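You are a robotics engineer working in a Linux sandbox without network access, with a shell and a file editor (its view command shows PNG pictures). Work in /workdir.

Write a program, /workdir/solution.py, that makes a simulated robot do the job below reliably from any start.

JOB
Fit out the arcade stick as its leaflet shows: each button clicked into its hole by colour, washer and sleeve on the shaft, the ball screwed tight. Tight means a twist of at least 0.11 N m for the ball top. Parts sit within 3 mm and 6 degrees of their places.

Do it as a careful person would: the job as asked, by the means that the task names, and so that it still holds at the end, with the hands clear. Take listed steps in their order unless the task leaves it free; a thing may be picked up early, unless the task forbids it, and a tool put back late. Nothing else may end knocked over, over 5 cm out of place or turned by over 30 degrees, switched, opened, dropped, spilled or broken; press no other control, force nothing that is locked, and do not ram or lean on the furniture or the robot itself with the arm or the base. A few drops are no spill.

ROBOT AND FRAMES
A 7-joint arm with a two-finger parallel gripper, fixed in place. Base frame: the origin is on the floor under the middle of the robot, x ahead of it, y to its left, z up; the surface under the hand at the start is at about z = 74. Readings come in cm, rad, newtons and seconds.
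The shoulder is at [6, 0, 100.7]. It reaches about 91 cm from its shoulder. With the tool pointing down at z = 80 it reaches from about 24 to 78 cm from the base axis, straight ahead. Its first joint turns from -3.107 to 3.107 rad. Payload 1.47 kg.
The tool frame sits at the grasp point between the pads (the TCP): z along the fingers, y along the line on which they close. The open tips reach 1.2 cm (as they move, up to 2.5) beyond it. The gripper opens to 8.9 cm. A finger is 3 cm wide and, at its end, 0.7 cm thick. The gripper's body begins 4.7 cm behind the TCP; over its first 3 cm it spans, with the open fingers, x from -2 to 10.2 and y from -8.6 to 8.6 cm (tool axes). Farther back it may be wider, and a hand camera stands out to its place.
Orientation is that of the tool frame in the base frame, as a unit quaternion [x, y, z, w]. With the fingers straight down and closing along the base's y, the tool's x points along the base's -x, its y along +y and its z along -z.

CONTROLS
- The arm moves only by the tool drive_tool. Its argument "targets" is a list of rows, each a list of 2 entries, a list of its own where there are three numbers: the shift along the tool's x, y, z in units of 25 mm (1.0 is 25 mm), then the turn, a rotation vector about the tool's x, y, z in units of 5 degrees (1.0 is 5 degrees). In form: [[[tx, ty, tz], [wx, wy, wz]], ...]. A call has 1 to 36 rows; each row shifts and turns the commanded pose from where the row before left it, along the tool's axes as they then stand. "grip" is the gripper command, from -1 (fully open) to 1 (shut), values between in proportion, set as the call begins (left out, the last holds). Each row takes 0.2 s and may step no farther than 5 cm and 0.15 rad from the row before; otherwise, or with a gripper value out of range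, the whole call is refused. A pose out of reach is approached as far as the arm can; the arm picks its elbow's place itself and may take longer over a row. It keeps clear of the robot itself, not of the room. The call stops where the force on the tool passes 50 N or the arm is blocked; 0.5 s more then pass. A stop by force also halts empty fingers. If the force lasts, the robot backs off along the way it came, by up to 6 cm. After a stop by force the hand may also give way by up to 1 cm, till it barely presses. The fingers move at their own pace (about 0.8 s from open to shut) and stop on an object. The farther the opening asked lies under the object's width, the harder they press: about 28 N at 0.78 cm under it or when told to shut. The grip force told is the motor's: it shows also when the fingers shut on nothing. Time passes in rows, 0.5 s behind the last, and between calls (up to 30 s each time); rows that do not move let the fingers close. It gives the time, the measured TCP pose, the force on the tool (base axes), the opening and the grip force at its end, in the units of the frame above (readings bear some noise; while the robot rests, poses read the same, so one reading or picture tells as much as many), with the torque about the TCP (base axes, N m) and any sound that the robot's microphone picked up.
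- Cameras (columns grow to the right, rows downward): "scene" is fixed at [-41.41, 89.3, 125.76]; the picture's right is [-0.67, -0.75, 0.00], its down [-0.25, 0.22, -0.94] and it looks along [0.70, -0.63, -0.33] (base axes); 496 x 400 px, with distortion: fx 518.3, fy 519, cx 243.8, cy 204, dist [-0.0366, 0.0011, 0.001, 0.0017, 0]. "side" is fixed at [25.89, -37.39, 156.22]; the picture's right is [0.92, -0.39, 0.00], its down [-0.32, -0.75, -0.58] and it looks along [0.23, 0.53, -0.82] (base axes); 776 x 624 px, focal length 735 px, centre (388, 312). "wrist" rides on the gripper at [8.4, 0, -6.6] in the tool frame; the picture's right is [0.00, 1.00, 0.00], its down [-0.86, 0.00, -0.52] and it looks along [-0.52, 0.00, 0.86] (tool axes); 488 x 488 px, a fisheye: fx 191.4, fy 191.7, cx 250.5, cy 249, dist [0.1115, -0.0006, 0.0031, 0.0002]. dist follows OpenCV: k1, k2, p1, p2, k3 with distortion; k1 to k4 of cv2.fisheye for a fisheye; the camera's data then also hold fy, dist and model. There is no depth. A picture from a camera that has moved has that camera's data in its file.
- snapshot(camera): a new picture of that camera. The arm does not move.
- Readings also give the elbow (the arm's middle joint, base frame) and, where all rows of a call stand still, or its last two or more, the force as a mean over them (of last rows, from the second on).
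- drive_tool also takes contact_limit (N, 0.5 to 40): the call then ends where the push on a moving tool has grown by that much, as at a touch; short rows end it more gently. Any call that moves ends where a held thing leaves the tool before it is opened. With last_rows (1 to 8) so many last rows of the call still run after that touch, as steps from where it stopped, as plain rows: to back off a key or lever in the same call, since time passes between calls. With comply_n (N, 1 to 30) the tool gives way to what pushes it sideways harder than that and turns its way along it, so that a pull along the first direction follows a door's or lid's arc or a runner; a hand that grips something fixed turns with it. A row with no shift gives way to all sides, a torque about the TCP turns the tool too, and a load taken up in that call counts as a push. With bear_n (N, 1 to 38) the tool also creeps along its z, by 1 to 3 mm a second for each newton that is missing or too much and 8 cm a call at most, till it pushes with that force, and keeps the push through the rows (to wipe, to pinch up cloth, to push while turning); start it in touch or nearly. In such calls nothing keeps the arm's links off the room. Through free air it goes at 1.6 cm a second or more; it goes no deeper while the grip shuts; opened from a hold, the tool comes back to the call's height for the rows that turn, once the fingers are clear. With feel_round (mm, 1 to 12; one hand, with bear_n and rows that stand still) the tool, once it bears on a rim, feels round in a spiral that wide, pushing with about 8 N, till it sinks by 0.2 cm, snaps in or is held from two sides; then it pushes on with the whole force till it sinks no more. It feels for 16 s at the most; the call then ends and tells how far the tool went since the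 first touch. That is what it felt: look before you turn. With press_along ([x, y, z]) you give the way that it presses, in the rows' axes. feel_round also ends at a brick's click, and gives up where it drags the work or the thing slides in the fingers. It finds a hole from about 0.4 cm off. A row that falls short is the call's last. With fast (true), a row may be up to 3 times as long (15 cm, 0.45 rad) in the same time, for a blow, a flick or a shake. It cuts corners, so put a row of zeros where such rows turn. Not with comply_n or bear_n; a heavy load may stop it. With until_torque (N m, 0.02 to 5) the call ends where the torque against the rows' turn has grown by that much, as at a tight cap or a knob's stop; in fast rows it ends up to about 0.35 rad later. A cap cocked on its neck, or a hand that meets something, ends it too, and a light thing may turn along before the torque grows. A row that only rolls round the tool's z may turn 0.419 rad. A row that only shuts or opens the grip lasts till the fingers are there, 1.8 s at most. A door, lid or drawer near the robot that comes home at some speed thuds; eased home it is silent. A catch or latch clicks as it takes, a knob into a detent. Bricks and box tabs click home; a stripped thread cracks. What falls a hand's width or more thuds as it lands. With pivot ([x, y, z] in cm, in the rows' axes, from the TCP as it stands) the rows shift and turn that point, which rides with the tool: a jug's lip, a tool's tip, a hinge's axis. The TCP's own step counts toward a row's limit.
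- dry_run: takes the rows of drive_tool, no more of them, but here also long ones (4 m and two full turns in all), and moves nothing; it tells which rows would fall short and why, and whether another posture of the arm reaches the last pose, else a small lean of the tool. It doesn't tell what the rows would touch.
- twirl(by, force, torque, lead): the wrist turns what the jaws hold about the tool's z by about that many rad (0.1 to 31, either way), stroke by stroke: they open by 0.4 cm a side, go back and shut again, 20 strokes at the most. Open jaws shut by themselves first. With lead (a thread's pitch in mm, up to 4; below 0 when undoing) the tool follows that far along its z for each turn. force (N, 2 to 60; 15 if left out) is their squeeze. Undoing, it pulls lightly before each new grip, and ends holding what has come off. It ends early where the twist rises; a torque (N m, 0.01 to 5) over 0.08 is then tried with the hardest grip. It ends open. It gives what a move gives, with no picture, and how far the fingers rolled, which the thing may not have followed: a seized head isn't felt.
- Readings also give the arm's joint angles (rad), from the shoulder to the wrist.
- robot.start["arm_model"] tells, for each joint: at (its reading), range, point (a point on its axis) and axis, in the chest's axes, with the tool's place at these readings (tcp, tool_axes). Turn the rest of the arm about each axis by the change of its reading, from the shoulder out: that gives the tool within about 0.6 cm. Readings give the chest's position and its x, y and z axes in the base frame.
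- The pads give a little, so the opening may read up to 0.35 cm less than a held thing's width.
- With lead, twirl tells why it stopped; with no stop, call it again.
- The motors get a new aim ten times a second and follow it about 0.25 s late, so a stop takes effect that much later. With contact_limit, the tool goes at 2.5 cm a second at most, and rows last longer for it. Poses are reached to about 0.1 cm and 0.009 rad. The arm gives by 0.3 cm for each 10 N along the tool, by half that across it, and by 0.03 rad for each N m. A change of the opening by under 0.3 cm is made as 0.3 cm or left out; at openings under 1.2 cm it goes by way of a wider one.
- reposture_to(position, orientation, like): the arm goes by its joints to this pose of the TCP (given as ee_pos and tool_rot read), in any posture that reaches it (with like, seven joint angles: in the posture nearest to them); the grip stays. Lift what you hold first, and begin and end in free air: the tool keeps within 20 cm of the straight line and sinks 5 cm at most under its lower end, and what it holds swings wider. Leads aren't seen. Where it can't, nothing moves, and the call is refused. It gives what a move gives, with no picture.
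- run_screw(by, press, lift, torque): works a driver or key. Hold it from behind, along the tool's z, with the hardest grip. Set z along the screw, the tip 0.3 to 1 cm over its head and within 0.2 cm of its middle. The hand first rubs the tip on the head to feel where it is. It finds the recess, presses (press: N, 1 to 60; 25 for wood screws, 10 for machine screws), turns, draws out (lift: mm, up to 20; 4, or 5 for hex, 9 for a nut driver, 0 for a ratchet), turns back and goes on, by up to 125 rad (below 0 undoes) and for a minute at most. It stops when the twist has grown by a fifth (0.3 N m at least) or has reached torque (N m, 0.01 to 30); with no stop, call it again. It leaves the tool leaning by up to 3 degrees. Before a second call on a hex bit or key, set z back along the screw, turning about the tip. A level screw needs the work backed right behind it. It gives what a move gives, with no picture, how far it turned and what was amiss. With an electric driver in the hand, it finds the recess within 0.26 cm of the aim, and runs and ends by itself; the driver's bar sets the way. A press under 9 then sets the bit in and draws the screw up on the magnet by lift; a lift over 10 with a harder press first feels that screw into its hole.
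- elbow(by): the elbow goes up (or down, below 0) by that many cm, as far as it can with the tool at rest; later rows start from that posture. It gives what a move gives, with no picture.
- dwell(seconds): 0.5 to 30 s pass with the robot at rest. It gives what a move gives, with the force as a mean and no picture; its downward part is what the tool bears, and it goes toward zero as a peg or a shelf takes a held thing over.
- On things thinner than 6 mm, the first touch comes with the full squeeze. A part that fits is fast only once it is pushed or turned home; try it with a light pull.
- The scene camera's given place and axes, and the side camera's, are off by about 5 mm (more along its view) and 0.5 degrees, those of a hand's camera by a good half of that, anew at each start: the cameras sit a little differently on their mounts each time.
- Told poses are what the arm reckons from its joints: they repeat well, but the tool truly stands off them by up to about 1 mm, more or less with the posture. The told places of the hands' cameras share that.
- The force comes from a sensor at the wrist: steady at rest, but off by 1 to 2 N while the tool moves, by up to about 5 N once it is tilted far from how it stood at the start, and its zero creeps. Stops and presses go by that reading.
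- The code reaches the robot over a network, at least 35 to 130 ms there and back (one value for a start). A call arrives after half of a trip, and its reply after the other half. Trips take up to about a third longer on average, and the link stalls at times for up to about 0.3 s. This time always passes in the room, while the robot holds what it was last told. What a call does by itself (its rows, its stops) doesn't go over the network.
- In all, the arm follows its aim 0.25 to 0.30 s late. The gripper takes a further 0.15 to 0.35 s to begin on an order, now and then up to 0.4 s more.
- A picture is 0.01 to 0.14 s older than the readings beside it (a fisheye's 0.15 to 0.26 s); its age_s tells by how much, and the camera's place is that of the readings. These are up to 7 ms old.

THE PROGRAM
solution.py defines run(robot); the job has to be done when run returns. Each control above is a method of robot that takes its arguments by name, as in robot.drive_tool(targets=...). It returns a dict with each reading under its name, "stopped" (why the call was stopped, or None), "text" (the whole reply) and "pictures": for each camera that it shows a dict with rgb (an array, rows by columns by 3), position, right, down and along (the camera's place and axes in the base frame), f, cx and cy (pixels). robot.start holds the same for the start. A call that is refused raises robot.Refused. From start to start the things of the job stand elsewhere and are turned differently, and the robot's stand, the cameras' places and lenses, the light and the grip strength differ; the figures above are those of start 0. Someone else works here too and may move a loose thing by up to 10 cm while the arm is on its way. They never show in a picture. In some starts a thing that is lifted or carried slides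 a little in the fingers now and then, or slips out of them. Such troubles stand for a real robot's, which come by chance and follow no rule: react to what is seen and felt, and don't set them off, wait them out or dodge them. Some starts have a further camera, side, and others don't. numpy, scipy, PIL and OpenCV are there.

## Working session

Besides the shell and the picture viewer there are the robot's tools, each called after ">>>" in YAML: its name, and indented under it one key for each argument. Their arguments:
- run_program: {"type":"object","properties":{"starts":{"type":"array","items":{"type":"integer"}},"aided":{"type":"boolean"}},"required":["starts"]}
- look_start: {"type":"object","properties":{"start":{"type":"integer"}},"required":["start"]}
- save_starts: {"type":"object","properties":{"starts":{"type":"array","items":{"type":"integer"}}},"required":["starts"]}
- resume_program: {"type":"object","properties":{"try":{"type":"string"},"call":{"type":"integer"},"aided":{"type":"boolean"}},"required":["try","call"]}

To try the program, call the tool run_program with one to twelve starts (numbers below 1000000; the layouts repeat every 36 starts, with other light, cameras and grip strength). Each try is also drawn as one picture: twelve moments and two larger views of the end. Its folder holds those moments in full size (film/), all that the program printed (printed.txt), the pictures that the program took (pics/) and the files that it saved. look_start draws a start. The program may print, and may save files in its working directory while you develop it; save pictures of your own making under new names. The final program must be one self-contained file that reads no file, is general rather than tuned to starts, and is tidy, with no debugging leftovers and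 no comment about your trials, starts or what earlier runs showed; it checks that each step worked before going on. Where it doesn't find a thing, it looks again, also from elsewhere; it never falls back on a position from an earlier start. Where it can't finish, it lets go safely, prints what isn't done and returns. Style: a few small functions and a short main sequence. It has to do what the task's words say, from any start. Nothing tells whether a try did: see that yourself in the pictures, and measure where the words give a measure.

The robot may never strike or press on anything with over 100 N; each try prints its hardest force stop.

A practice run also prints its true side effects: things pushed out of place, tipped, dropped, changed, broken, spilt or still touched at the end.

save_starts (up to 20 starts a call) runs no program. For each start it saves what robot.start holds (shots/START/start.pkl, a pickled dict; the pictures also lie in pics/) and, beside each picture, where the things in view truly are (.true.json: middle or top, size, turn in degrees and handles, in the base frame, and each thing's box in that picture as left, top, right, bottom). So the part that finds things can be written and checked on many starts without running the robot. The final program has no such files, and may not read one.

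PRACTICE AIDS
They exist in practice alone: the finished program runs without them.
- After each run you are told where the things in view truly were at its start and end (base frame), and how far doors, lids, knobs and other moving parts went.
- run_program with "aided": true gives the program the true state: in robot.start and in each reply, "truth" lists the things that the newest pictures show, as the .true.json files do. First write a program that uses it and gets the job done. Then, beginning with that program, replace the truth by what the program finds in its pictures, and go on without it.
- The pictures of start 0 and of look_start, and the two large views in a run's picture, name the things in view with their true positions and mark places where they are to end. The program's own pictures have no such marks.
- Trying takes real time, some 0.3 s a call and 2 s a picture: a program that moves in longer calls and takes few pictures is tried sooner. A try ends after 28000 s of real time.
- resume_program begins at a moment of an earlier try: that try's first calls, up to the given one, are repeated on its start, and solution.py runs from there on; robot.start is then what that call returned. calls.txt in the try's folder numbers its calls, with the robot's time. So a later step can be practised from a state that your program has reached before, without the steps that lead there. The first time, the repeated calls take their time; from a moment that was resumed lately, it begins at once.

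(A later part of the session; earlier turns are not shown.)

```bash
cd /workdir && cat dev/p2.py
```

```text
# ---------------------------------------------------------------- the parts

@dataclass(frozen=True)
class Shape:
    """A round part. Heights count along its axis from where the fingers take it."""
    profile: tuple      # (radius, height), from the bottom up
    overlap: float      # how far the finger tips reach past the grip
    ends: tuple = ()    # (radius, height) of circles that stand out on an end turned to the eye
    rim: tuple = ()     # (radius, height) of an edge that also shows inside the outline

    @property
    def width(self):
        return 2 * max(radius for radius, _ in self.profile)

    @property
    def bottom(self):
        return self.profile[0][1]

    @property
    def top(self):
        return self.profile[-1][1]

    def radius_at(self, heights):
        return np.interp(heights, *np.array(self.profile).T[::-1], left=0, right=0)

    def rests(self):
        """The ways it can rest, in groups: its axes and the height of its centre."""
        if self is BALL:
            return [([UP], -self.bottom)]
        if self is WASHER:
            return [([UP], RAIL_HEIGHT - TRAY_FLOOR - self.bottom)]
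        lying = heading(np.arange(0, 2 * np.pi, np.pi / 10))
        if self is SLEEVE:
            return [([UP], -self.bottom), (lying[:10], self.width / 2)]
        return [([UP], -self.bottom), ([-UP], self.top), (unit(lying + 0.1 * UP), self.width / 2),
                (unit(lying[::2] + 0.75 * UP), self.width / 2)]

    def outline(self, eye):
        """Points and tangents of the edges seen from `eye`, all in the part's own frame."""
        if self is BALL:
            radius, distance = self.width / 2, np.linalg.norm(eye)
            circle = ring(UP * radius ** 2 / distance, radius * np.sqrt(1 - (radius / distance) ** 2))
            return tuple(vectors @ frame_round(eye).T for vectors in circle)
        ends = [(radius, height) for radius, height in self.ends if np.sign(height) * unit(eye)[2] > 0.35]
        pieces = [ring(height * UP, radius) for radius, height in self.profile
                  if all(abs(height - end) > 0.2 for _, end in ends)]
        heights = np.arange(self.bottom + 0.3, self.top - 0.2, 0.15)
        heights = heights[self.radius_at(heights + 0.1) == self.radius_at(heights - 0.1)]
        radii = self.radius_at(heights)
        spread = np.arccos(radii / np.maximum(np.hypot(*eye[:2]), radii))
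        for side in (-spread, spread):
            points = radii[:, None] * heading(np.arctan2(eye[1], eye[0]) + side) + heights[:, None] * UP
            pieces.append((points, 0 * points + UP))
        points, tangents = join(pieces)
        steps = np.arange(-4, 4, 0.06)
        probes = points[:, None] + unit(eye - points)[:, None] * steps[:, None]
        solid = np.hypot(probes[..., 0], probes[..., 1]) < self.radius_at(probes[..., 2]) - 0.015
        if self.rim:
            solid[np.ix_(points[:, 2] == self.rim[1], steps < 0)] = False
        contour = points[~solid.any(1)], tangents[~solid.any(1)]
        return join([contour] + [ring(height * UP, radius) for radius, height in ends])

    def outline_at(self, centre, axis, eye):
        own = frame_round(axis)
        points, tangents = self.outline((eye - centre) @ own)
        return centre + points @ own.T, tangents @ own.T


def button_shape(radius):
    return Shape(((radius - 0.3, -2.08), (radius - 0.18, -1.9), (radius - 0.18, -0.08), (radius, -0.05),
                  (radius, 0.11), (radius - 0.34, 0.3), (radius - 0.34, 0.58), (radius / 2, 0.76)),
                 0.5, ((radius - 0.3, -2.08),), (radius, 0.11))


BUTTON, SMALL_BUTTON = button_shape(1.66), button_shape(1.35)
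WASHER = Shape(((1.9, -0.08), (1.9, 0.08)), 0.35)
SLEEVE = Shape(((0.7, -1.2), (0.7, 1.2)), 0.2, ((0.48, -1.2), (0.48, 1.2)))
BALL = Shape(((1.0, -1.45), (1.75, 0.0), (0, 1.75)), 0.8)


@dataclass(frozen=True)
class Kind:
    """A part of the kit; its tint is log red/green, blue/green and brightness against the panel."""
    name: str
    shape: Shape
    tint: tuple


RED = Kind("red button", BUTTON, (0.86, -0.1, -0.4))
YELLOW = Kind("yellow button", BUTTON, (0.17, -1.0, -0.13))
GREEN = Kind("green button", BUTTON, (-0.6, -0.45, -0.38))
BLUE = Kind("blue button", BUTTON, (-0.36, 0.39, -0.26))
WHITE = Kind("white button", SMALL_BUTTON, (0.03, -0.05, 0.15))
DUST_WASHER = Kind("dust washer", WASHER, (0.02, -0.03, -0.7))
SHAFT_SLEEVE = Kind("shaft sleeve", SLEEVE, (0.02, -0.06, -0.15))
BALL_TOP = Kind("ball top", BALL, (0.97, -0.13, -0.65))
KINDS = [RED, YELLOW, GREEN, BLUE, WHITE, DUST_WASHER, SHAFT_SLEEVE, BALL_TOP]
LEAFLET_BUTTONS = list(zip([RED, YELLOW, GREEN, BLUE, BLUE, GREEN, RED, YELLOW, WHITE],
                           BIG_HOLES + [START_HOLE]))


@dataclass(eq=False)
class Part:
    kind: Kind
    centre: np.ndarray
    axis: np.ndarray
    score: float = 0.0
    floor: float = 0.0

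    def moved(self, origin, axes):
        """The part, given in a frame with this origin and these axes, in the outer frame."""
        return replace(self, centre=origin + axes @ self.centre, axis=axes @ self.axis)

    def within(self, origin, axes):
        return self.moved(-origin @ axes, axes.T)

    @property
    def middle(self):
        return self.centre + self.axis * (self.kind.shape.bottom + self.kind.shape.top) / 2

    @property
    def lean(self):
        return np.arccos(np.clip(self.axis[2], -1, 1))

    def apart(self, other):
        return np.linalg.norm(self.middle - other.middle)

    def outline(self, eye):
        return self.kind.shape.outline_at(self.centre, self.axis, eye)

    def fitted(self, views, spread, frame=np.eye(3), reaches=(3, 2, 1.5)):
        """The part as it best fits the views; `spread` bounds its shifts and turns in `frame`."""
        own = frame_round(self.axis)

        def pose(x):
            return self.centre + frame @ x[:3], Rotation.from_rotvec(frame @ x[3:]).as_matrix() @ own

        def outline(x, view):
            centre, axes = pose(x)
            return self.kind.shape.outline((view.eye - centre) @ axes)

        def place(x, view, points):
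            centre, axes = pose(x)
            return centre + points @ axes.T

        x, shares = fit_edges(views, outline, place, np.zeros(6), np.array(spread), reaches)
        centre, axes = pose(x)
        return replace(self, centre=centre, axis=axes[:, 2], score=shares.min())


def spot_parts(view, case, on_panel):
    """Everything in a view that looks like a part resting on the panel, or else on a tray or the mat."""
    floor = case.pose[2] if on_panel else case.table + TRAY_FLOOR
    drop = view.eye[2] - floor - 1.5
    plan = Plan(view, view.eye - drop * UP, drop, drop / 180)
    over_case = (abs(case.local(view.crossing(plan.points, case.pose[2]))[..., :2]) < CASE_HALF).all(2)
    parts = []
    for shape in (BUTTON, SMALL_BUTTON, WASHER, SLEEVE, BALL):
        for axes, height in shape.rests():
            centre = np.r_[view.eye[:2], floor + height]
            outlines = [shape.outline_at(centre, axis, view.eye) for axis in axes]
            matches = np.array([plan.match(view.crossing(points, floor + 1.5) - view.eye, tangents)
                                for points, tangents in outlines]) * (over_case == on_panel)
            colour = plan.mean(0.75 * shape.width)
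            if shape is SLEEVE and len(axes) == 1:  # a standing sleeve is a light ring round a dark bore
                colour = plan.mean(shape.width)
                matches *= np.clip((colour - plan.mean(0.5)).mean(2) / 0.4, 0, 1)
                colour += 0.2 * (colour - plan.mean(0.5))
            for kind in (kind for kind in KINDS if kind.shape is shape and case.lacks(kind)):
                unlike = (((tint(colour - case.colour) - kind.tint) / [0.25, 0.25, 0.65]) ** 2).sum(2)
                score = matches.max(0) * np.exp(-unlike ** 2 / 4)
                for row, column in plan.peaks(score, 0.4, 5):
                    best = matches[:, row, column].argmax()
                    found = view.crossing(plan.points[row, column], outlines[best][0][:, 2].mean())
                    part = Part(kind, np.r_[found[:2], centre[2]], axes[best], score[row, column], floor)
                    parts.append(part if on_panel or not on_mat(view, case, part) else lowered(view, part))
    return [part for part in parts if not case.holds(part)]


def on_mat(view, case, part):
    """True if the part has the blue mat all round it."""
    points = part.outline(view.eye)[0]
    middle = np.r_[part.centre[:2], points[:, 2].mean()]
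    around = view.sample(view.project(points + 0.45 * unit(points - middle))[None])[0]
    return np.median(tint(np.log(around + 12) - case.colour) @ [-1, 1, 0]) > 0.2


def lowered(view, part):
    return replace(part, centre=view.crossing(part.centre, part.centre[2] - TRAY_FLOOR), floor=part.floor - TRAY_FLOOR)


# ---------------------------------------------------------------- the case

class Case:
    """The case's pose (x, y, panel height, yaw), its open holes and the parts fitted so far."""

    def __init__(self):
        self.pose = np.array([0, 0, TABLE_GUESS + CASE_HEIGHT, 0])
        self.holes = {**dict.fromkeys(BIG_HOLES, 1.53), START_HOLE: 1.22, SHAFT: 1.11}
        self.parts = []
        self.lever = SHAFT_HEIGHT
        self.colour = None
        self.next_hole = SHAFT

    @property
    def table(self):
        return self.pose[2] - CASE_HEIGHT

    @property
    def forward(self):
        """The direction across the case that leads away from the robot."""
        return self.pose[3] + np.pi / 2 * np.sign(np.sin(bearing(self.pose) - self.pose[3]))

    def at(self, spot, height=0.0):
        return self.place(self.pose, None, np.array([*spot, height]))

    def local(self, points):
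        return (points - self.pose[:3]) @ Rotation.from_rotvec(self.pose[3] * UP).as_matrix()

    @staticmethod
    def place(pose, view, points):
        return pose[:3] + points @ Rotation.from_rotvec(pose[3] * UP).as_matrix().T

    def outline(self, pose, view):
        points, tangents = join([ring(np.array([*hole, 0]), radius) for hole, radius in self.holes.items()]
                                + [part.outline(self.local(view.eye)) for part in self.parts])
        return points[points[:, 2] >= 0], tangents[points[:, 2] >= 0]

    def add(self, kind, hole, height):
        self.holes.pop(hole, None)
        self.parts.append(Part(kind, np.array([*hole, height]), UP))

    def lacks(self, kind):
        return sum(part.kind is kind for part in self.parts) < (2 if kind.shape is BUTTON else 1)

    def bears(self, part):
        return part.floor > self.table + CASE_HEIGHT / 2

    def holds(self, part):
        """True if what was seen there is the lever or a part already fitted."""
        x, y, height = self.local(part.middle)
        taken = [(fitted.centre[:2], 2.0) for fitted in self.parts if fitted.kind is not DUST_WASHER]
        return height > 0 and any(np.hypot(*np.subtract(spot, (x, y))) < reach for spot, reach in taken + [(SHAFT, 1.1)])

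    def room(self, points):
        """The least distance of these points from the case with its buttons and lever."""
        local = self.local(points)
        boxes = [((0, 0, -3), (*CASE_HALF, 3)), ((4.9, -0.3, 0), (7.4, 4.4, 0.6)),
                 ((*SHAFT, 0), (0.7, 0.7, SHAFT_HEIGHT))]
        return min(np.linalg.norm(np.maximum(abs(local - middle) - half, 0), axis=1).min()
                   for middle, half in boxes)

    def overhang(self, points):
        """How far these points reach into where the leaflet may lean, close behind the case."""
        ahead = (points - self.pose[:3]) @ heading(self.forward) - 0.55 * (points[:, 2] - self.table)
        return max(ahead.max() - CASE_HALF[1], 0)

    def search(self, view):
        """Look for the pattern of the eight big holes anywhere in a view."""
        plan = Plan(view, np.r_[view.tool[:2], self.pose[2]], 45, 0.15)
        score = np.max([plan.match(*ring(0, radius)) for radius in (1.4, 1.52, 1.64)], 0)
        spots = np.array([complex(*plan.points[cell][:2]) for cell in plan.peaks(score, 0.4, 40)])
        holes = np.array([complex(*hole) for hole in BIG_HOLES])
        best, pose = 6.0, None
        for (a, b), (i, j) in itertools.product(itertools.permutations(spots, 2), ((0, 3), (4, 7), (1, 7))):
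            turn = (b - a) / (holes[j] - holes[i])
            if abs(abs(turn) - 1) < 0.12:
                expected = a + (holes - holes[i]) * turn
                votes = np.exp(-(abs(expected[:, None] - spots).min(1) / 0.5) ** 2).sum()
                if votes > best:
                    middle = expected.mean() - holes.mean() * turn / abs(turn)
                    best, pose = votes, [middle.real, middle.imag, self.pose[2], np.angle(turn)]
        if pose is not None:
            self.pose = np.array(pose)
        return pose is not None

    def track(self, view):
        """Refine the pose in a view. False if the case isn't where it was."""
        pose, shares = fit_edges([view], self.outline, self.place, self.pose, np.array([1, 1, 0.001, 0.1]))
        if shares[0] > 0.55:
            self.pose = np.r_[pose[:2], self.pose[2], pose[3]]
        return shares[0] > 0.55
```

```bash
cd /workdir && head -c 29000 dev/p3.py
```

```text
# ---------------------------------------------------------------- getting about

@dataclass
class Pose:
    p: np.ndarray
    yaw: float
    tilt: float

    @property
    def axes(self):
        return tool_axes(self.yaw, self.tilt)

    @property
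    def wrist(self):
        """The yaw as the last joint has to make it."""
        return wrap(self.yaw - bearing(self.p))

    def back(self, distance):
        return self.p - distance * self.axes[:, 2], self.yaw, self.tilt

    def placed(self, tool_points):
        return self.p + tool_points @ self.axes.T


def block_points(*spans):
    return box_corners(*(np.linspace(*span, 5) for span in spans))


@cache
def finger_points(opening):
    half, tip = opening / 2, tip_reach(opening)
    return np.vstack([block_points((-1.5, 1.5), side * (half + np.array([0, 0.7])), (tip - 2, tip))
                      for side in (-1, 1)])


@cache
def hand_points(opening):
    """Points that fill out the fingers' links, the gripper's body and the camera, in the tool frame."""
    half, tip = opening / 2, tip_reach(opening)
    blocks = [((-2.3, 2.3), (-5, 5), (-9, -4.5)), ((-4, 4), (-5.5, 5.5), (-28, -11)),
              ((-6, -3), (-2.5, 2.5), (-13, -8)), ((7, 11), (-1.6, 1.6), (-10, -5.5))]
    for side in (-1, 1):
        blocks += [((-1.5, 1.5), side * (half + np.array([0, 1.8])), (tip - 5, tip - 2.2)),
                   ((-1, 1), side * (half + np.array([0, 4.2])), (-7, tip - 6))]
    return np.vstack([block_points(*block) for block in blocks])


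def safe_level(arm, case, goal, tilt):
    """The TCP height at which the hand clears the case on its way to a goal; loads are carried low."""
    points = np.vstack([finger_points(arm.opening), hand_points(arm.opening)])
    sink = max(-(points @ tool_axes(0.0, t)[2]).min() for t in (0.0, tilt, arm.tilt))
    hang = max(-arm.held.kind.shape.bottom - 0.4, 0.4) if arm.held else 0.4
    to_lever = np.linalg.norm((np.linspace(arm.p, goal, 40) - case.at(SHAFT))[:, :2], axis=1).min()
    low = arm.held and to_lever > 5.5 and max(abs(tilt), abs(arm.tilt)) < 0.3
    return case.pose[2] + (BUTTON_HEIGHT if low else case.lever) + 0.8 + sink + hang


def unwind(arm, case):
    """Bring the elbow, which wanders sideways as the arm works, back over the arm; done high and close in."""
    spot = np.r_[(SHOULDER + 44 * heading(bearing(arm.p)))[:2], case.pose[2] + 16]
    arm.move(np.r_[arm.p[:2], spot[2]])
    arm.move(spot, tilt=0.0)
    if arm.p[2] > spot[2] - 3:
        with suppress(arm.robot.Refused):
            arm.read(arm.robot.reposture_to(
                position=spot.tolist(), orientation=Rotation.from_matrix(tool_axes(arm.yaw)).as_quat().tolist(),
                like=[bearing(spot), 0, 0, 2, 0, 1, wrap(bearing(spot) - arm.yaw)]))


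def cross(arm, p, yaw, tilt):
    """Go straight across. A steep tilt is eased while the hand turns, or the wrist could flip over."""
    legs = [(p, yaw, tilt)]
    if max(tilt, arm.tilt) > 0.5 and abs(wrap(yaw - arm.yaw)) > 0.5:
        legs = [(arm.p, arm.yaw, min(arm.tilt, 0.3)), (p, yaw, min(tilt, 0.3))] + legs
    return all(arm.move(*leg, step=2 if arm.held else 3) for leg in legs)


def travel(arm, case, p, yaw, tilt=0.0):
    """Go up, across and down to a pose."""
    for _ in range(2):
        level = safe_level(arm, case, p, tilt)
        if ((arm.p[2] > level - 0.3 or arm.move(np.r_[arm.p[:2], level]))
                and cross(arm, np.r_[p[:2], max(level, p[2])], yaw, tilt)
                and (p[2] > level - 0.1 or arm.move(p, yaw, tilt, step=0.5, contact_limit=8))):
            return
        if arm.stopped:
            break
        unwind(arm, case)
    raise Mishap("the part slipped out" if arm.held and not arm.holds(arm.held.kind.shape) else "the way is blocked")


def camera_over(point, level, yaw, tilt):
    """The TCP position at this level that puts the camera straight above a point."""
    return np.r_[(point - tool_axes(yaw, tilt) @ CAMERA)[:2], level]


def look_down(arm, case, point, yaw, tilt=0.0):
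    tilt = np.clip(tilt, 0, 0.5)
    p = within_reach(camera_over(point, case.pose[2] + 8, yaw, tilt), yaw, tilt)
    travel(arm, case, np.r_[p[:2], safe_level(arm, case, p, tilt)], yaw, tilt)
    return arm.look()


def awkwardness(arm, case, pose, opening):
    """The cost of working at a pose: endless out of reach, high near the case, table or leaflet."""
    lifted = np.r_[pose.back(5)[0][:2], case.pose[2] + 8]
    if not all(reachable(p, pose.yaw, pose.tilt) for p in (pose.p, lifted)):
        return np.inf
    hand, fingers = pose.placed(hand_points(opening)), pose.placed(finger_points(opening))
    room = min(case.room(hand), hand[:, 2].min() - case.table - 1.2,
               case.room(fingers) if pose.p[2] < case.pose[2] else np.inf)
    looking = fingers + camera_over(pose.p, lifted[2], pose.yaw, 0.0) - pose.p
    return (20 * max(0.8 - room, 0) + 0.3 * case.overhang(np.vstack([hand, looking]))
            + 0.1 * abs(pose.wrist - wrap(arm.yaw - bearing(arm.p))))


# ---------------------------------------------------------------- finding things

def find_case(arm, case):
    """Find the case from where the hand is, or else from high up along the bench."""
    if case.search(arm.look()):
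        return
    for radius, direction in itertools.product((50, 38, 60), (bearing(arm.p), 0.6, 0.0, 1.2, -0.6, 1.8)):
        travel(arm, case, SHOULDER + radius * heading(direction) + 4 * UP, direction, 0.2)
        if case.search(arm.look()):
            return
    raise Failed("the case was not found")


def touch_panel(arm, case):
    spot = case.at((-4.5, -5.0))
    arm.grip(0)
    travel(arm, case, spot + 4.5 * UP, arm.yaw)
    arm.move(spot + UP, step=0.2, contact_limit=3)
    if not arm.stopped:
        raise Mishap("the panel was not felt")
    case.pose[2] = arm.p[2] - tip_reach(0)
    arm.move(arm.p + 5 * UP)


def view_case(arm, case):
    """Pictures of the panel from five sides, with the big holes' pixels in each."""
    side = np.sign(wrap(arm.yaw - bearing(arm.p))) or 1
    views, pixels = [], []
    arm.grip(FULL_OPENING)
    for turn, ahead, aside, height in ((2.4, 7, 4, 11), (1.3, -1, 0, 9), (0, 3, -5, 13), (-1.3, 8, 0, 9), (-2.4, 2, 4, 11)):
        yaw = bearing(case.at(MIDDLE)) + side * turn
        p = case.at(MIDDLE, height) + tool_axes(yaw) @ [ahead - CAMERA[0], aside, 0]
        travel(arm, case, within_reach(p, yaw), yaw)
        view = arm.look()
        if case.search(view):
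            pose, _ = fit_edges([view], case.outline, case.place, case.pose, np.array([1, 1, 2, 0.1]), (5, 3, 2))
            views.append(view)
            pixels.append(view.project(case.place(pose, view, np.c_[BIG_HOLES, np.zeros(8)])))
    if len(views) < 4:
        raise Mishap("the case is out of sight")
    return views, pixels


def calibrate(arm, case):
    """Measure the case's pose and colour, and how the camera sits on the hand."""
    def place(x, view, points):
        view.remount(x[4:])
        return case.place(x, view, points)

    def residuals(x):
        gaps = [view.project(place(x, view, np.c_[BIG_HOLES, np.zeros(8)])) - seen
                for view, seen in zip(views, pixels)]
        return np.r_[np.ravel(gaps), (x - start) / spread]

    find_case(arm, case)
    views, pixels = view_case(arm, case)
    touch_panel(arm, case)
    start, spread = np.r_[case.pose, arm.mount], np.array([2, 2, 0.001, 0.1, 0.5, 0.5, 1, 0.02, 0.02, 0.02])
    x, shares = fit_edges(views, case.outline, place, least_squares(residuals, start, x_scale=spread).x, spread)
    if shares.min() < 0.6:
        raise Mishap("the pictures of the case disagree")
    case.pose, arm.mount = x[:4], x[4:]
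    bare = np.array([[case.at((along, -6)) for along in range(-12, 13)]])
    case.colour = np.median(np.log([view.sample(view.project(bare)) + 12 for view in views]), (0, 1, 2))


def survey(arm, case, shift):
    """Sweep the bench, `shift` ahead of the case's middle; returns the parts seen from two places."""
    arm.grip(FULL_OPENING)
    along = heading(case.forward - np.pi / 2)
    along *= np.sign((case.pose[:3] - arm.p) @ along) or 1
    views = []
    for x in (-33, -22, -9, 9, 22, 33):
        point = case.pose[:3] + x * along + shift * heading(case.forward)
        yaw = bearing(point)
        point = point - max(np.linalg.norm((point - SHOULDER)[:2]) - 80, 0) * heading(yaw)
        for tilt in (0.45, 0.2, 0.0, 0.7):
            p = camera_over(point, case.table + 17, yaw, tilt)
            if reachable(p, yaw, tilt):
                travel(arm, case, p, yaw, tilt)
                views.append(arm.look())
                if abs(x) < 10 and not case.track(views[-1]) and case.search(views[-1]):
                    case.track(views[-1])
                break
    sightings = [spot_parts(view, case, False) + spot_parts(view, case, True) for view in views]
    parts = []
    for first, second in itertools.combinations(sightings, 2):
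        parts += [replace(a if a.score > b.score else b, score=(a.score + b.score) / 2 - 0.1 * a.apart(b))
                  for a, b in itertools.product(first, second) if a.kind is b.kind and a.apart(b) < 0.9]
    return [part for part in parts if part.score > 0.47]


class Stock:
    """The loose parts as last seen, and the sightings and grasps that came to nothing."""

    def __init__(self):
        self.parts, self.doubts, self.misses = [], [], []
        self.spilt = False
        self.shifts = itertools.cycle((0, -8, 6))

    def promise(self, part):
        """How well a part was seen, with a lead for the way that parts are laid out."""
        doubts = sum(part.apart(other) < 1 and part.axis @ other.axis > 0.8 for other in self.doubts)
        return part.score + 0.05 * (part.lean < 0.1) - 0.15 * doubts

    def rank(self, case, part):
        """Only a spilt part can lie on the panel; there it would be in the way, so it goes first."""
        mistaken = any(other.kind is not part.kind and other.score > part.score and other.apart(part) < 1.5
                       for other in self.parts)
        return self.promise(part) - 0.1 * mistaken + (0.4 if self.spilt else -0.2) * case.bears(part)

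    def take(self, arm, case, kind):
        """Strike off and return the likeliest part of a kind, sweeping the bench if none is known."""
        for _ in range(3):
            if any(part.kind is kind for part in self.parts):
                break
            self.parts = survey(arm, case, next(self.shifts))
        choices = [part for part in self.parts if part.kind is kind]
        if not choices:
            raise Failed(f"no {kind.name} was found")
        guess = max(choices, key=lambda part: self.rank(case, part))
        self.parts = [part for part in self.parts if part.apart(guess) > 2]
        return guess


# ---------------------------------------------------------------- taking a part

def righting_tilt(held):
    """The tool's tilt at which the held part stands upright."""
    return np.arctan2(held.axis[0], -held.axis[2])


def upside_up(held):
    """A washer or sleeve goes on either way round: count its axis towards the hand."""
    if held.kind.shape in (WASHER, SLEEVE) and held.axis[2] > 0:
        return replace(held, axis=-held.axis)
    return held


def fits_in(held):
    """True if the part can be fitted the way it is held."""
    least, most = {BALL: (-0.15, 0.15), WASHER: (-0.4, 0.6), SLEEVE: TILT_RANGE}.get(held.kind.shape, (-0.3, 0.3))
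    return least < righting_tilt(held) < most


def resting_tilt(held):
    """The tool's tilt for setting the held part down, and whether it then stands or lies."""
    tilt = righting_tilt(held)
    stands = abs(tilt) < 0.4 if held.kind.shape is SLEEVE else TILT_RANGE[0] < tilt < TILT_RANGE[1]
    return tilt if stands else tilt - np.sign(tilt) * 1.5, stands


def regrasps(held):
    """How often the held part has to be set down and taken anew before it can be fitted."""
    tilt, stands = resting_tilt(held)
    return 0 if fits_in(held) else 1 if stands else 2 if TILT_RANGE[0] < tilt < TILT_RANGE[1] else 9


def grasp_choices(part):
    """Grasps that close square to the part's axis and keep the finger tips off the floor."""
    shape, spare = part.kind.shape, part.centre[2] - part.floor - 0.08
    upright = abs(part.axis[2]) > 0.97
    if upright:
        yaws = bearing(part.centre) + np.arange(-2.55, 2.56, 0.15)
    else:
        yaws = np.arctan2(part.axis[1], part.axis[0]) + np.array([0, np.pi])
    slides = (0,) if shape is not SLEEVE else (0, 0.45) if upright else (0, -0.5, 0.5, -1, 1)
    for yaw, tilt, slide in itertools.product(yaws, (0, 0.12, 0.24, 0.36, 0.48, 0.64, 0.8, -0.24, -0.5), slides):
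        needed = 1.5 - (spare - shape.overlap * np.cos(tilt)) / max(abs(np.sin(tilt)), 0.01)
        x = -np.sign(tilt) * np.clip(2 * abs(tilt) if upright else needed, 0, 0.9)
        overlap = min(shape.overlap, (spare - (1.5 - abs(x)) * abs(np.sin(tilt))) / np.cos(tilt))
        if overlap > -0.02:
            centre = part.centre + slide * part.axis
            yield Pose(centre - tool_axes(yaw, tilt) @ [x, 0, tip_reach(shape.width) - overlap], yaw, tilt)


def crowding(view, part):
    """A function that tells how much a grasp is hindered by what a view shows round the part."""
    plan = Plan(view, np.r_[part.centre[:2], part.floor + 0.9], 7, 0.1)
    corner = plan.points[0, 0]
    own = (view.crossing(part.outline(view.eye)[0], corner[2]) - corner)[:, :2] / plan.cell
    mask = cv2.fillConvexPoly(np.zeros(plan.field.shape), cv2.convexHull(own.round().astype(np.int32)), 1)
    edges = np.clip((abs(plan.field) - 0.8) / 0.15, 0, 1) * (1 - cv2.dilate(mask, np.ones((9, 9))))
    edges = cv2.GaussianBlur(edges, None, 2)
    # The washer's rails run along its tray, and the fingers have to close across them.
    grain = np.angle(plan.field[np.linalg.norm(plan.points - part.centre, axis=2) < 6.5].mean()) / 2

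    def cost(grasp):
        tips = grasp.placed(finger_points(part.kind.shape.width + FINGER_PLAY))
        under = map_coordinates(edges, ((tips - corner) / plan.cell).T[1::-1], order=1)
        low = under * (tips[:, 2] < part.floor + 1.35)
        return (3 * under.mean() + 60 * low.mean() + 4 * low.max()
                + 20 * (part.kind.shape is WASHER) * np.cos(grasp.yaw - grain) ** 2)

    return cost


def plan_grasp(arm, case, stock, part, view=None):
    """The reachable grasp that has most room and needs least turning of the part."""
    def cost(grasp):
        held = upside_up(part.within(grasp.p, grasp.axes))
        turning = 2 * abs(grasp.tilt) + (8 if case.bears(part) else 4) * regrasps(held)
        if fits_in(held) and not any(reachable(goal, bearing(goal) + turn, righting_tilt(held)) for turn in (0, 1.5, 2.4)):
            turning += 3  # a far hole is only reached with a hand that leans outward
        repeats = sum(np.linalg.norm(grasp.p - miss.p) < 0.4 and np.trace(grasp.axes.T @ miss.axes) > 2.9
                      for miss in stock.misses)
        return (awkwardness(arm, case, grasp, part.kind.shape.width + FINGER_PLAY) + turning + 2 * repeats
                + 0.2 * abs(abs(grasp.wrist) - 1.6) + 0.3 * abs(held.centre @ held.axis + grip_depth)
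                + (crowded(grasp) if view else 0))

    crowded, goal = view and crowding(view, part), case.at(case.next_hole, 7)
    grip_depth = tip_reach(part.kind.shape.width) - part.kind.shape.overlap
    best = min(grasp_choices(part), key=cost, default=None)
    if best is None or cost(best) == np.inf:
        raise Mishap(f"the {part.kind.name} is out of reach")
    return best


def settled(part, views):
    """The part as fitted to the view from above, scored by how well all views bear it out."""
    standing = abs(part.axis[2]) > 0.95
    lean = 0.001 if part.kind.shape in (BALL, SLEEVE) else 0.2
    free = part.fitted(views, [0.5, 0.5, 0.5, lean, lean, 0.001 if standing else 0.3])
    rise, sway = abs(free.centre[2] - part.centre[2]), abs(free.lean - part.lean)
    score = 0.35 * part.score + 0.65 * free.score - 0.125 * rise - 0.1 * sway
    if rise > 0.6 or sway > 0.3 or 0.3 < part.axis[2] < 0.95:
        return replace(free, score=score)
    resting = part if standing else replace(part, axis=free.axis)
    return replace(resting.fitted(views[:1], [0.3, 0.3] + [0.001] * 4, reaches=(2, 1.5)), score=score)


def inspect(arm, case, stock, guess):
    """Look at a part from above and from the side. Returns it with a grasp, the hand near it."""
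    arm.grip(guess.kind.shape.width + FINGER_PLAY)
    grasp = plan_grasp(arm, case, stock, guess)
    above = look_down(arm, case, guess.middle, grasp.yaw, grasp.tilt)
    rivals = [part for part in spot_parts(above, case, case.bears(guess)) if part.apart(guess) < 1.7]
    likely = max((part for part in rivals if part.kind is guess.kind), key=stock.promise, default=None)
    if likely is None:
        raise Mishap(f"the {guess.kind.name} is not where it was")
    travel(arm, case, *plan_grasp(arm, case, stock, likely, above).back(3.5))
    views = [above, arm.look()]
    rivals = [settled(rival, views) for rival in rivals]
    least = max([0.4 if case.bears(guess) else 0.5] + [part.score for part in rivals if part.kind is not guess.kind])
    part = max((part for part in rivals if part.score > least), key=stock.promise, default=None)
    if part is None:
        raise Mishap(f"the {guess.kind.name} is not there at a closer look")
    return part, plan_grasp(arm, case, stock, part, above)


def seen_in_hand(arm, view, held):
    """Where the held part appears to be, in the tool frame."""
    fit = held.moved(arm.p, arm.axes).fitted([view], [0.02, 0.3, 0.3] + [0.001] * 3, arm.axes, (4, 2.5, 1.5))
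    return fit.within(arm.p, arm.axes) if fit.score > 0.5 else held


def pick(arm, case, stock, part, grasp):
    shape = part.kind.shape
    if abs(wrap(grasp.yaw - arm.yaw)) + abs(grasp.tilt - arm.tilt) > 0.35:
        travel(arm, case, *grasp.back(3.5))
    for distance, step in ((1.2, 0.5), (0.4, 0.3), (0, 0.2)):
        if not arm.move(*grasp.back(distance), step=step, contact_limit=4) and np.linalg.norm(arm.p - grasp.p) > 0.25:
            stock.misses.append(grasp)
            arm.move(*grasp.back(3.5))
            raise Mishap(f"something is in the way to the {part.kind.name}")
    arm.grip(shape.width - 1)
    if not arm.holds(shape, 0.25):
        stock.misses.append(grasp)
        arm.grip(shape.width + FINGER_PLAY)
        raise Mishap(f"the {part.kind.name} was missed")
    arm.held = upside_up(part.within(arm.p, arm.axes))
    arm.held.centre[1] = arm.held.axis[1] = 0
    arm.sight = seen_in_hand(arm, arm.look(), arm.held)
    arm.held.centre[1] = arm.sight.centre[1]
    if not (arm.move(arm.p + 1.5 * UP, step=0.5) and arm.move(arm.p - 3 * arm.axes[:, 2])):
        raise Mishap(f"the {part.kind.name} did not come up")


def lift_out(arm, case, part):
    """Take a part that lies against the case, closing the fingers along the wall."""
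    local = case.local(part.middle)[:2]
    gaps = abs(local) - CASE_HALF
    outward = case.pose[3] + np.pi / 2 * gaps.argmax() + np.pi * (local[gaps.argmax()] < 0)
    p = np.r_[part.middle[:2], case.table + tip_reach(0) + 0.4] + max(1.8 - gaps.max(), 0) * heading(outward)
    grasp = min((Pose(p, outward + turn, 0.0) for turn in (0, np.pi)), key=lambda pose: awkwardness(arm, case, pose, 5))
    arm.grip(part.kind.shape.width + 2)
    travel(arm, case, grasp.p, grasp.yaw)
    arm.grip(0)
    if arm.opening < 1:
        arm.grip(3)
        raise Mishap(f"the {part.kind.name} was missed")
    arm.held = Part(part.kind, np.r_[p[:2], case.table - part.kind.shape.bottom], UP).within(arm.p, arm.axes)


def check_hold(arm, view):
    """Follow a slide of the part down the fingers, and mask the part in the view."""
    if not arm.holds(arm.held.kind.shape):
        raise Mishap(f"the {arm.held.kind.name} was lost")
    sight = seen_in_hand(arm, view, arm.sight)
    if sight.centre[2] - arm.sight.centre[2] > 0.18:
        arm.held = replace(arm.held, centre=arm.held.centre + sight.centre - arm.sight.centre)
        arm.sight = sight
    view.hide(sight.outline(CAMERA)[0] * 1.08 - sight.centre * 0.08)


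def let_go(arm):
    arm.held = None
    arm.grip(arm.opening + 0.75)
    arm.move(arm.p + 3 * UP, step=1)


def placing_pose(arm, case, targets, tilt, wrist=None):
    """The handiest pose at this tilt that brings the held part's centre to one of the targets."""
    poses = [Pose(target - tool_axes(yaw, tilt) @ arm.held.centre, yaw, tilt)
             for target in targets for yaw in bearing(target) + np.arange(-2.4, 2.41, 0.15)]
    return min(poses, key=lambda pose: awkwardness(arm, case, pose, arm.held.kind.shape.width + 0.7)
               + (0 if wrist is None else abs(pose.wrist - wrist)))


def set_down(arm, case):
    """Put the held part on a bare spot of the panel: upright if the hand can tilt so far, else lying."""
    held, shape = arm.held, arm.held.kind.shape
    tilt, stands = resting_tilt(held)
    spots = [case.at(spot, -shape.bottom if stands else shape.width / 2) for spot in FREE_SPOTS]
    pose = placing_pose(arm, case, spots, np.clip(tilt, *TILT_RANGE), None if stands else 1.6)
    travel(arm, case, pose.p + UP, pose.yaw, pose.tilt)
    arm.move(pose.p - 0.5 * UP, step=0.15, contact_limit=3)
    let_go(arm)
    return replace(held.moved(pose.p, pose.axes), score=2.0, floor=case.pose[2])


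def fetch(arm, case, stock, kind):
    """Get a part of this kind into the hand, held so that it can be fitted."""
    for _ in range(6):
        part = stock.take(arm, case, kind)
        hemmed_in = not case.bears(part) and case.room(part.middle[None]) < (2 if part.lean < 0.1 else 3.9)
        try:
            if hemmed_in:
                lift_out(arm, case, part)
            else:
                part, grasp = inspect(arm, case, stock, part)
                pick(arm, case, stock, part, grasp)
        except Mishap:
            stock.doubts.append(part)
            raise
        stock.doubts, stock.misses = [], []
        if fits_in(arm.held) and not hemmed_in:
            return
        stock.parts.append(set_down(arm, case))
    raise Failed(f"the {kind.name} could not be turned upright")


# ---------------------------------------------------------------- fitting a part

def insert(arm, case, hole, entry, depth, enough, wrist=None):
    """Lower the held part `depth` into or onto its place; its lower end meets that at `entry`."""
    def pose(height):
        end = arm.held.centre + shape.bottom * arm.held.axis
        return case.at(hole, entry + height) - tool_axes(yaw, tilt) @ end

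    shape, tilt = arm.held.kind.shape, righting_tilt(arm.held)
    for _ in range(4):
        yaw = placing_pose(arm, case, [case.at(hole, entry - depth - shape.bottom)], tilt, wrist).yaw
        view = look_down(arm, case, (case.at(hole) + case.at(MIDDLE)) / 2, yaw, tilt)
        check_hold(arm, view)
        if not case.track(view):
            find_case(arm, case)
            continue
        travel(arm, case, pose(1.5), yaw, tilt)
        for height, step in ((0.7, 0.3), (0.25, 0.2), (-depth, 0.15)):
            if not arm.move(pose(height), yaw, tilt, step=step, contact_limit=6):
                break
        if arm.holds(shape) and arm.p[2] > pose(-enough)[2]:
            arm.rest(3, bear_n=4, feel_round=2.5, press_along=(-UP @ arm.axes).tolist())
        if arm.p[2] <= pose(-enough)[2] and arm.holds(shape):
            return
    raise Mishap(f"the {arm.held.kind.name} would not go in")


def confirm(arm, case, kind, height):
    """Check by eye that a part sits on the shaft at this height."""
    for turn in (1.3, -1.3, 0.0):
        yaw = bearing(case.at(SHAFT)) + turn * (np.sign(wrap(arm.yaw - bearing(arm.p))) or 1)
        view = look_down(arm, case, case.at(SHAFT) + 6 * heading(yaw), yaw)
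        tracked = case.track(view)
        seen = Part(kind, case.at(SHAFT, height), UP).fitted([view], [0.3, 0.3, 0.1] + [0.001] * 3, reaches=(5, 3, 1.5))
        if seen.score > 0.7:
            return seen
        if not tracked:
            find_case(arm, case)
    raise Mishap(f"the {kind.name} is not on the shaft")


def press(arm, case, hole, force, yaw, tilt):
    """Push a button home with the shut fingers. Returns the height at which its top stops."""
    def tips_at(height):
        return case.at(hole, height) - tip_reach(0) * tool_axes(yaw, tilt)[:, 2], yaw, tilt

    if np.linalg.norm(arm.p - tips_at(1.7)[0]) > 3:
        travel(arm, case, *tips_at(4))
    arm.move(*tips_at(1.7), step=0.5, contact_limit=10)
    arm.move(*tips_at(-0.5), step=0.2, contact_limit=force)
    top = arm.p[2] - tips_at(0)[0][2]
    arm.move(arm.p + 3 * UP)
    return top


def fit_button(arm, case, hole):
    kind = arm.held.kind
    arm.heard = ""
    insert(arm, case, hole, 0, 0.8, 0.5)
    let_go(arm)
    arm.grip(0)
    yaw, tilt = arm.yaw, 0.0 if reachable(case.at(hole, 7), arm.yaw) else arm.tilt
    for force in (20, 28, 28):
        top = press(arm, case, hole, force, yaw, tilt)
        if -0.4 < top - BUTTON_HEIGHT < (0.25 if "snap" in arm.heard else 0.05):
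            return case.add(kind, hole, 0.08)
        if not case.track(look_down(arm, case, case.at(MIDDLE), yaw)):
            find_case(arm, case)
    raise Mishap(f"the {kind.name} did not click")


def fit_washer(arm, case, hole):
    insert(arm, case, hole, SHAFT_HEIGHT, 2.8, 1.5)
    let_go(arm)
    confirm(arm, case, DUST_WASHER, 0.1)
    case.add(DUST_WASHER, hole, 0.1)


def fit_sleeve(arm, case, hole):
    insert(arm, case, hole, SHAFT_HEIGHT, 3.1 if abs(righting_tilt(arm.held)) < 0.5 else 1.9, 1.5)
    let_go(arm)
    confirm(arm, case, SHAFT_SLEEVE, 1.35)


def fit_ball(arm, case, hole):
    insert(arm, case, hole, SHAFT_HEIGHT, 0.6, 0.15, wrist=2.4)
    arm.held, case.lever = None, SHAFT_HEIGHT + 2.9
    for _ in range(5):
        if not arm.read(arm.robot.twirl(by=25, force=15, torque=0.16, lead=1.0)):
            break
    tight = "torque asked" in (arm.stopped or "")
    arm.move(arm.p + 5 * UP)
    confirm(arm, case, BALL_TOP, 4.2)
    if not tight:
        raise Failed("the ball did not tighten")


def install(arm, case, stock, kind, hole, fit):
    case.next_hole = hole
    try:
        if arm.held:
            set_down(arm, case)
        if abs(arm.joints[2]) > 1:
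            unwind(arm, case)
        fetch(arm, case, stock, kind)
        stock.spilt = True
        fit(arm, case, hole)
    except Mishap:
        stock.parts = []
        stock.spilt |= arm.held is not None
        if not arm.holds(kind.shape):
            arm.held = None
        raise
    stock.spilt = False


def persist(step, attempts):
    """Repeat a step until it passes without a mishap."""
    for _ in range(attempts - 1):
        try:
            return step()
        except Mishap as mishap:
            print(f"Trying again: {mishap}.")
    return step()


def withdraw(arm, case):
    """Put down whatever is still held, on the panel or else right below, and lift the hand clear."""
    if arm.held:
        with suppress(Failed, arm.robot.Refused):
            set_down(arm, case)
    if arm.held:
        arm.move(np.r_[arm.p[:2], case.table], step=0.3, contact_limit=3)
        let_go(arm)
    arm.move(arm.p + 5 * UP)


def run(robot):
    arm, case, stock = Arm(robot), Case(), Stock()
    steps = [(kind, hole, fit_button) for kind, hole in LEAFLET_BUTTONS]
    steps += [(DUST_WASHER, SHAFT, fit_washer), (SHAFT_SLEEVE, SHAFT, fit_sleeve), (BALL_TOP, SHAFT, fit_ball)]
    try:
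        persist(lambda: calibrate(arm, case), 3)
        while steps:
            persist(lambda: install(arm, case, stock, *steps[0]), 9)
            steps.pop(0)
        print("The arcade stick is fitted out.")
    except (Failed, robot.Refused) as failure:
        print(f"Stopped: {failure}. Not fitted: {', '.join(step[0].name for step in steps)}.")
    withdraw(arm, case)
```

```bash
cd /workdir && tail -c +29001 dev/p3.py; cat dev/dbg.py
```

```text
# ---- debug layer (development only)
import pickle, sys, traceback
LOG, NOTES, G = [], [], {}
def _note(*a): NOTES.append(f"{G['arm'].reply.get('time_s', 0):7.1f} #{G.get('n', 0)} " + ' '.join(str(np.round(x, 2).tolist()) if isinstance(x, (np.ndarray, float)) else str(x) for x in a))
def _stack(n=2): return [f.name for f in traceback.extract_stack()[:-n] if f.name[0] not in '<_'][-4:]
_read = Arm.read
def read(self, reply):
    G['arm'] = self; G['n'] = G.get('n', -1) + 1; r = _read(self, reply)
    if reply.get('stopped') or reply.get('heard'): _note('   ', '/'.join(_stack()), self.p, 'open', self.opening, 'F', reply['wrist_force'], reply.get('heard'), str(reply.get('stopped'))[:150], reply.get('fingers rolled', ''))
    short = [k + str(reply[k]) for k in reply if 'out of reach' in k]
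    if short: _note('   SHORT', '/'.join(_stack()), self.p, self.joints, short[0][45:])
    return r
Arm.read = read
def look(self):
    self.rest()
    rep = self.robot.snapshot(camera="wrist"); pic = rep["pictures"]["wrist"]; G['n'] += 1
    c = G.get('case')
    LOG.append(dict(tag=_stack(1), pic=pic, p=self.p.copy(), axes=self.axes.copy(), opening=self.opening, mount=self.mount.copy(), truth=rep.get('truth') or [], t=self.reply['time_s'], n=G['n'], joints=self.joints,
        pose=c.pose.copy(), colour=c.colour, fitted=[(p.kind.name, p.centre) for p in c.parts], held=self.held and (self.held.kind.name, self.held.centre.copy(), self.held.axis.copy())))
    return View(pic, self)
Arm.look = look
_init = Case.__init__
def init(self): _init(self); G['case'] = self
Case.__init__ = init
def _fmt(r):
    if isinstance(r, Part): return f"{r.kind.name}{r.centre.round(2).tolist()}{r.axis.round(2).tolist()}s{r.score:.2f}"
    if isinstance(r, Pose): return f"grasp rel{wrap(r.yaw - bearing(r.p)):.2f} t{r.tilt}"
    if isinstance(r, tuple): return ' '.join(_fmt(x) for x in r)
    return ''
def _wrap(name, extra=None):
    f = globals()[name]
    def _g(*a, **k):
        try: r = f(*a, **k)
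        except Failed as e: _note(name, 'RAISED', e, 'open', G['arm'].opening, G['arm'].p); raise
        _note(name, f'v{len(LOG) - 1}', _fmt(r), *(extra(r, a) if extra else ())); return r
    globals()[name] = _g
_wrap('inspect'); _wrap('seen_in_hand'); _wrap('set_down'); _wrap('settled'); _wrap('confirm'); _wrap('fetch'); _wrap('placing_pose')
_wrap('calibrate', lambda r, a: (str(a[1].pose.round(3)), str(a[0].mount.round(4))))
_wrap('unwind', lambda r, a: (a[0].joints,)); _wrap('find_case'); _wrap('lift_out', lambda r, a: (_fmt(a[2]), a[0].opening))
_wrap('survey', lambda r, a: (len(r),))
_wrap('pick', lambda r, a: (_fmt(a[0].held), a[0].opening))
_wrap('insert', lambda r, a: (a[1].local(a[0].p + a[0].axes @ (a[0].held.centre + a[0].held.kind.shape.bottom * a[0].held.axis)) - [*a[2], a[3]], 'F', a[0].reply['wrist_force']))
_fe = fit_edges
def fit_edges(views, outline, place, start, spread, *a, **k):
    x, sh = _fe(views, outline, place, start, spread, *a, **k)
    if len(x) == 10 or len(x) == 4 and spread[2] < .1: _note('  case', f'v{len(LOG) - 1}', str((x - start)[:4].round(3)), sh)
    return x, sh
_run = run
def run(robot):
    try: _run(robot)
    finally:
        pickle.dump(LOG, open('log.pkl', 'wb')); open('notes.txt', 'w').write('\n'.join(NOTES) + '\n')
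```

```bash
cd /workdir && ls runs | tail -15; cat tmp/st.py; for s in 69 39 43; do echo == $s; grep -n -B8 -A6 RAISED runs/029_start$s/notes.txt | cut -c1-220 | head -40; done
```

```text
028_start36
028_start37
028_start38
029_start28
029_start38
029_start39
029_start40
029_start41
029_start42
029_start43
029_start44
029_start45
029_start46
029_start54
029_start69
import sys,re,glob
for d in sorted(glob.glob(f'runs/{sys.argv[1]}*')):
    try: N=open(d+'/notes.txt').read().splitlines()
    except: continue
    ins=[re.search(r's(-?\d\.\d\d) grasp',l) for l in N if ' inspect v' in l]
    blocked=[l for l in N if 'insert/move/drive' in l and 'fit_ball' not in l]
    feel=[l for l in N if 'insert/rest' in l]
    conf=[re.search(r's(\d\.\d\d)$',l).group(1) for l in N if ' confirm v' in l]
    sh=[float(x) for l in N if '  case v' in l for x in re.findall(r'\[([\d\., ]+)\]$',l)[0].split(',')]
    print(d[5:],'insp',' '.join(m.group(1)[2:] for m in ins),'| blk',len(blocked),'feel',len(feel),'conf',conf,'minshare',min(sh,default=0),'raised',sum('RAISED' in l and 'fetch' not in l for l in N))
== 69
93-  311.5 #230 insert v36  [0.05, -0.07, -0.77] F [0.3, 0.3, 0.1]
94-  319.7 #235     fit_button/press/move/drive [28.12, 57.23, 83.13] open 0.0 F [-0.3, -1.1, 1.4] snap stopped in row 11: the force on the tool changed by as much as was asked; the commanded pose now lies on the row's l
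95-  332.8 #245 settled v38 red button[4.03, 70.31, 76.44][0.0, -0.0, 1.0]s0.74
96-  332.8 #245 settled v38 red button[4.03, 70.3, 75.92][-0.09, -0.01, -1.0]s0.58
97-  332.8 #245 settled v38 red button[4.15, 69.61, 76.02][0.34, -0.91, 0.23]s0.51
98-  332.8 #245 settled v38 red button[3.19, 70.47, 76.02][-0.94, 0.33, 0.02]s0.49
99-  332.8 #245 settled v38 red button[4.15, 70.07, 76.34][0.23, -0.54, 0.81]s0.55
100-  332.8 #245 settled v38 ball top[3.99, 70.38, 75.81][0.0, -0.0, 1.0]s0.96
101:  332.8 #245 inspect RAISED the red button is not there at a closer look open 4.25 [3.53, 70.29, 81.88]
102:  332.8 #245 fetch RAISED the red button is not there at a closer look open 4.25 [3.53, 70.29, 81.88]
103-  344.9 #256   case v41 [0.024 0.038 0.    0.001] [0.95]
104-  347.6 #259   case v42 [-0.053 -0.014  0.    -0.   ] [0.93]
105-  352.0 #265 survey v44  237
106-  376.4 #273 settled v46 red button[37.03, 38.12, 76.44][0.0, -0.0, 1.0]s0.84
107-  376.4 #273 settled v46 red button[37.1, 38.03, 75.12][0.0, -0.0, -1.0]s0.56
108-  376.4 #273 settled v46 red button[36.58, 38.77, 76.02][-0.55, 0.83, -0.01]s0.50
== 39
6-   46.5 #36   case v9 [ 0.025 -0.02   0.    -0.   ] [0.99]
7-   51.5 #42 survey v11  516
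8-   76.8 #50 settled v13 red button[44.16, -8.04, 76.44][0.0, -0.0, 1.0]s0.47
9-   76.8 #50 settled v13 red button[44.16, -8.04, 76.73][0.05, -0.02, -1.0]s0.25
10-   76.8 #50 settled v13 red button[44.91, -8.09, 76.02][0.95, 0.06, 0.3]s0.31
11-   76.8 #50 settled v13 red button[43.5, -8.46, 76.02][-0.81, -0.51, 0.29]s0.31
12-   76.8 #50 settled v13 red button[43.55, -8.06, 75.28][-0.78, -0.03, 0.62]s0.19
13-   76.8 #50 settled v13 ball top[44.15, -8.04, 75.81][0.0, -0.0, 1.0]s0.37
14:   76.8 #50 inspect RAISED the red button is not there at a closer look open 4.15 [44.17, -8.06, 81.91]
15:   76.8 #50 fetch RAISED the red button is not there at a closer look open 4.15 [44.17, -8.06, 81.91]
16-   89.4 #61   case v16 [ 0.008 -0.025  0.    -0.001] [1.0]
17-   92.3 #64   case v17 [-0.061  0.024 -0.    -0.002] [0.99]
18-   97.5 #70 survey v19  613
19-  124.4 #78 settled v21 red button[38.13, -0.93, 76.44][-0.0, -0.0, 1.0]s0.82
20-  124.4 #78 settled v21 red button[38.17, -0.82, 75.12][0.0, -0.0, -1.0]s0.70
21-  124.4 #78 settled v21 red button[38.89, -0.94, 76.02][0.96, 0.14, 0.23]s0.44
== 43
157-  539.4 #394 pick v61  shaft sleeve[-0.04, 0.06, 2.79][0.0, 0.0, -1.0]s0.87 1.33
158-  539.4 #394 fetch v61 
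159-  539.4 #394 placing_pose v61 grasp rel0.90 t0.0016342300280137566
160-  544.7 #398 seen_in_hand v62 shaft sleeve[-0.04, -0.05, 2.57][0.0, -0.0, -1.0]s0.57
161-  544.7 #398   case v62 [-0.006  0.073  0.    -0.002] [0.95]
162-  554.9 #402 insert v62  [-0.09, 0.01, -3.17] F [0.1, 0.0, 1.1]
163-  559.7 #407   case v63 [-0.054 -0.051  0.    -0.005] [0.5]
164-  559.7 #407 confirm v63 shaft sleeve[51.82, 33.67, 81.04][-0.0, 0.0, 1.0]s0.90
165:  563.5 #411 inspect RAISED the ball top is not where it was open 4.44 [48.74, 41.41, 86.93]
166:  563.5 #411 fetch RAISED the ball top is not where it was open 4.44 [48.74, 41.41, 86.93]
167-  574.6 #421   case v67 [-0.085 -0.018  0.    -0.003] [0.91]
168-  577.3 #424   case v68 [0.066 0.093 0.    0.005] [0.96]
169-  582.0 #430 survey v70  10
170-  599.6 #440   case v73 [ 0.017 -0.03   0.    -0.   ] [0.96]
171-  602.3 #443   case v74 [-0.043 -0.07   0.     0.   ] [0.98]
172-  607.0 #449 survey v76  9
```

```bash
cd /workdir && cat tmp/lg.py; ls runs/029_start39; cat runs/029_start39/printed.txt | head -20; df -h /workdir | tail -1
```

```text
import sys,pickle,numpy as np,cv2
sys.path.insert(0,'dev')
from cur import *
from types import SimpleNamespace as NS
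def load(run): return pickle.load(open(f'runs/{run}/log.pkl','rb'))
def view(l): return View(l['pic'],NS(p=l['p'],axes=l['axes'],mount=l['mount'],opening=l['opening']))
def case(l):
    c=Case(); c.pose=l['pose'].copy(); c.colour=l['colour']
    K={k.name:k for k in KINDS}
    for n,ce in l['fitted']: c.add(K[n],(round(ce[0],1),round(ce[1],1)),ce[2])
    return c
def crop(v,pt,parts=(),half=40,k=5):
    c=v.project(np.array(pt,float)).astype(int)
    im=np.pad(v.rgb.astype(np.uint8),((half,half),(half,half),(0,0)))[c[1]:c[1]+2*half,c[0]:c[0]+2*half]
    im=cv2.resize(im,None,fx=k,fy=k,interpolation=cv2.INTER_CUBIC)[:,:,::-1].copy()
    for p,col in zip(parts,[(0,0,255),(255,0,0),(0,160,0)]):
        for q in v.project(p.outline(v.eye)[0]): cv2.circle(im,tuple(((q-c+half+.5)*k).astype(int).tolist()),1,col,-1)
    return im
calls.txt
film
film.png
log.pkl
notes.txt
pics
printed.txt
solution.py
Trying again: the red button is not there at a closer look.
The arcade stick is fitted out.
/dev/vda        252G  8.6G   73G  11% /
```

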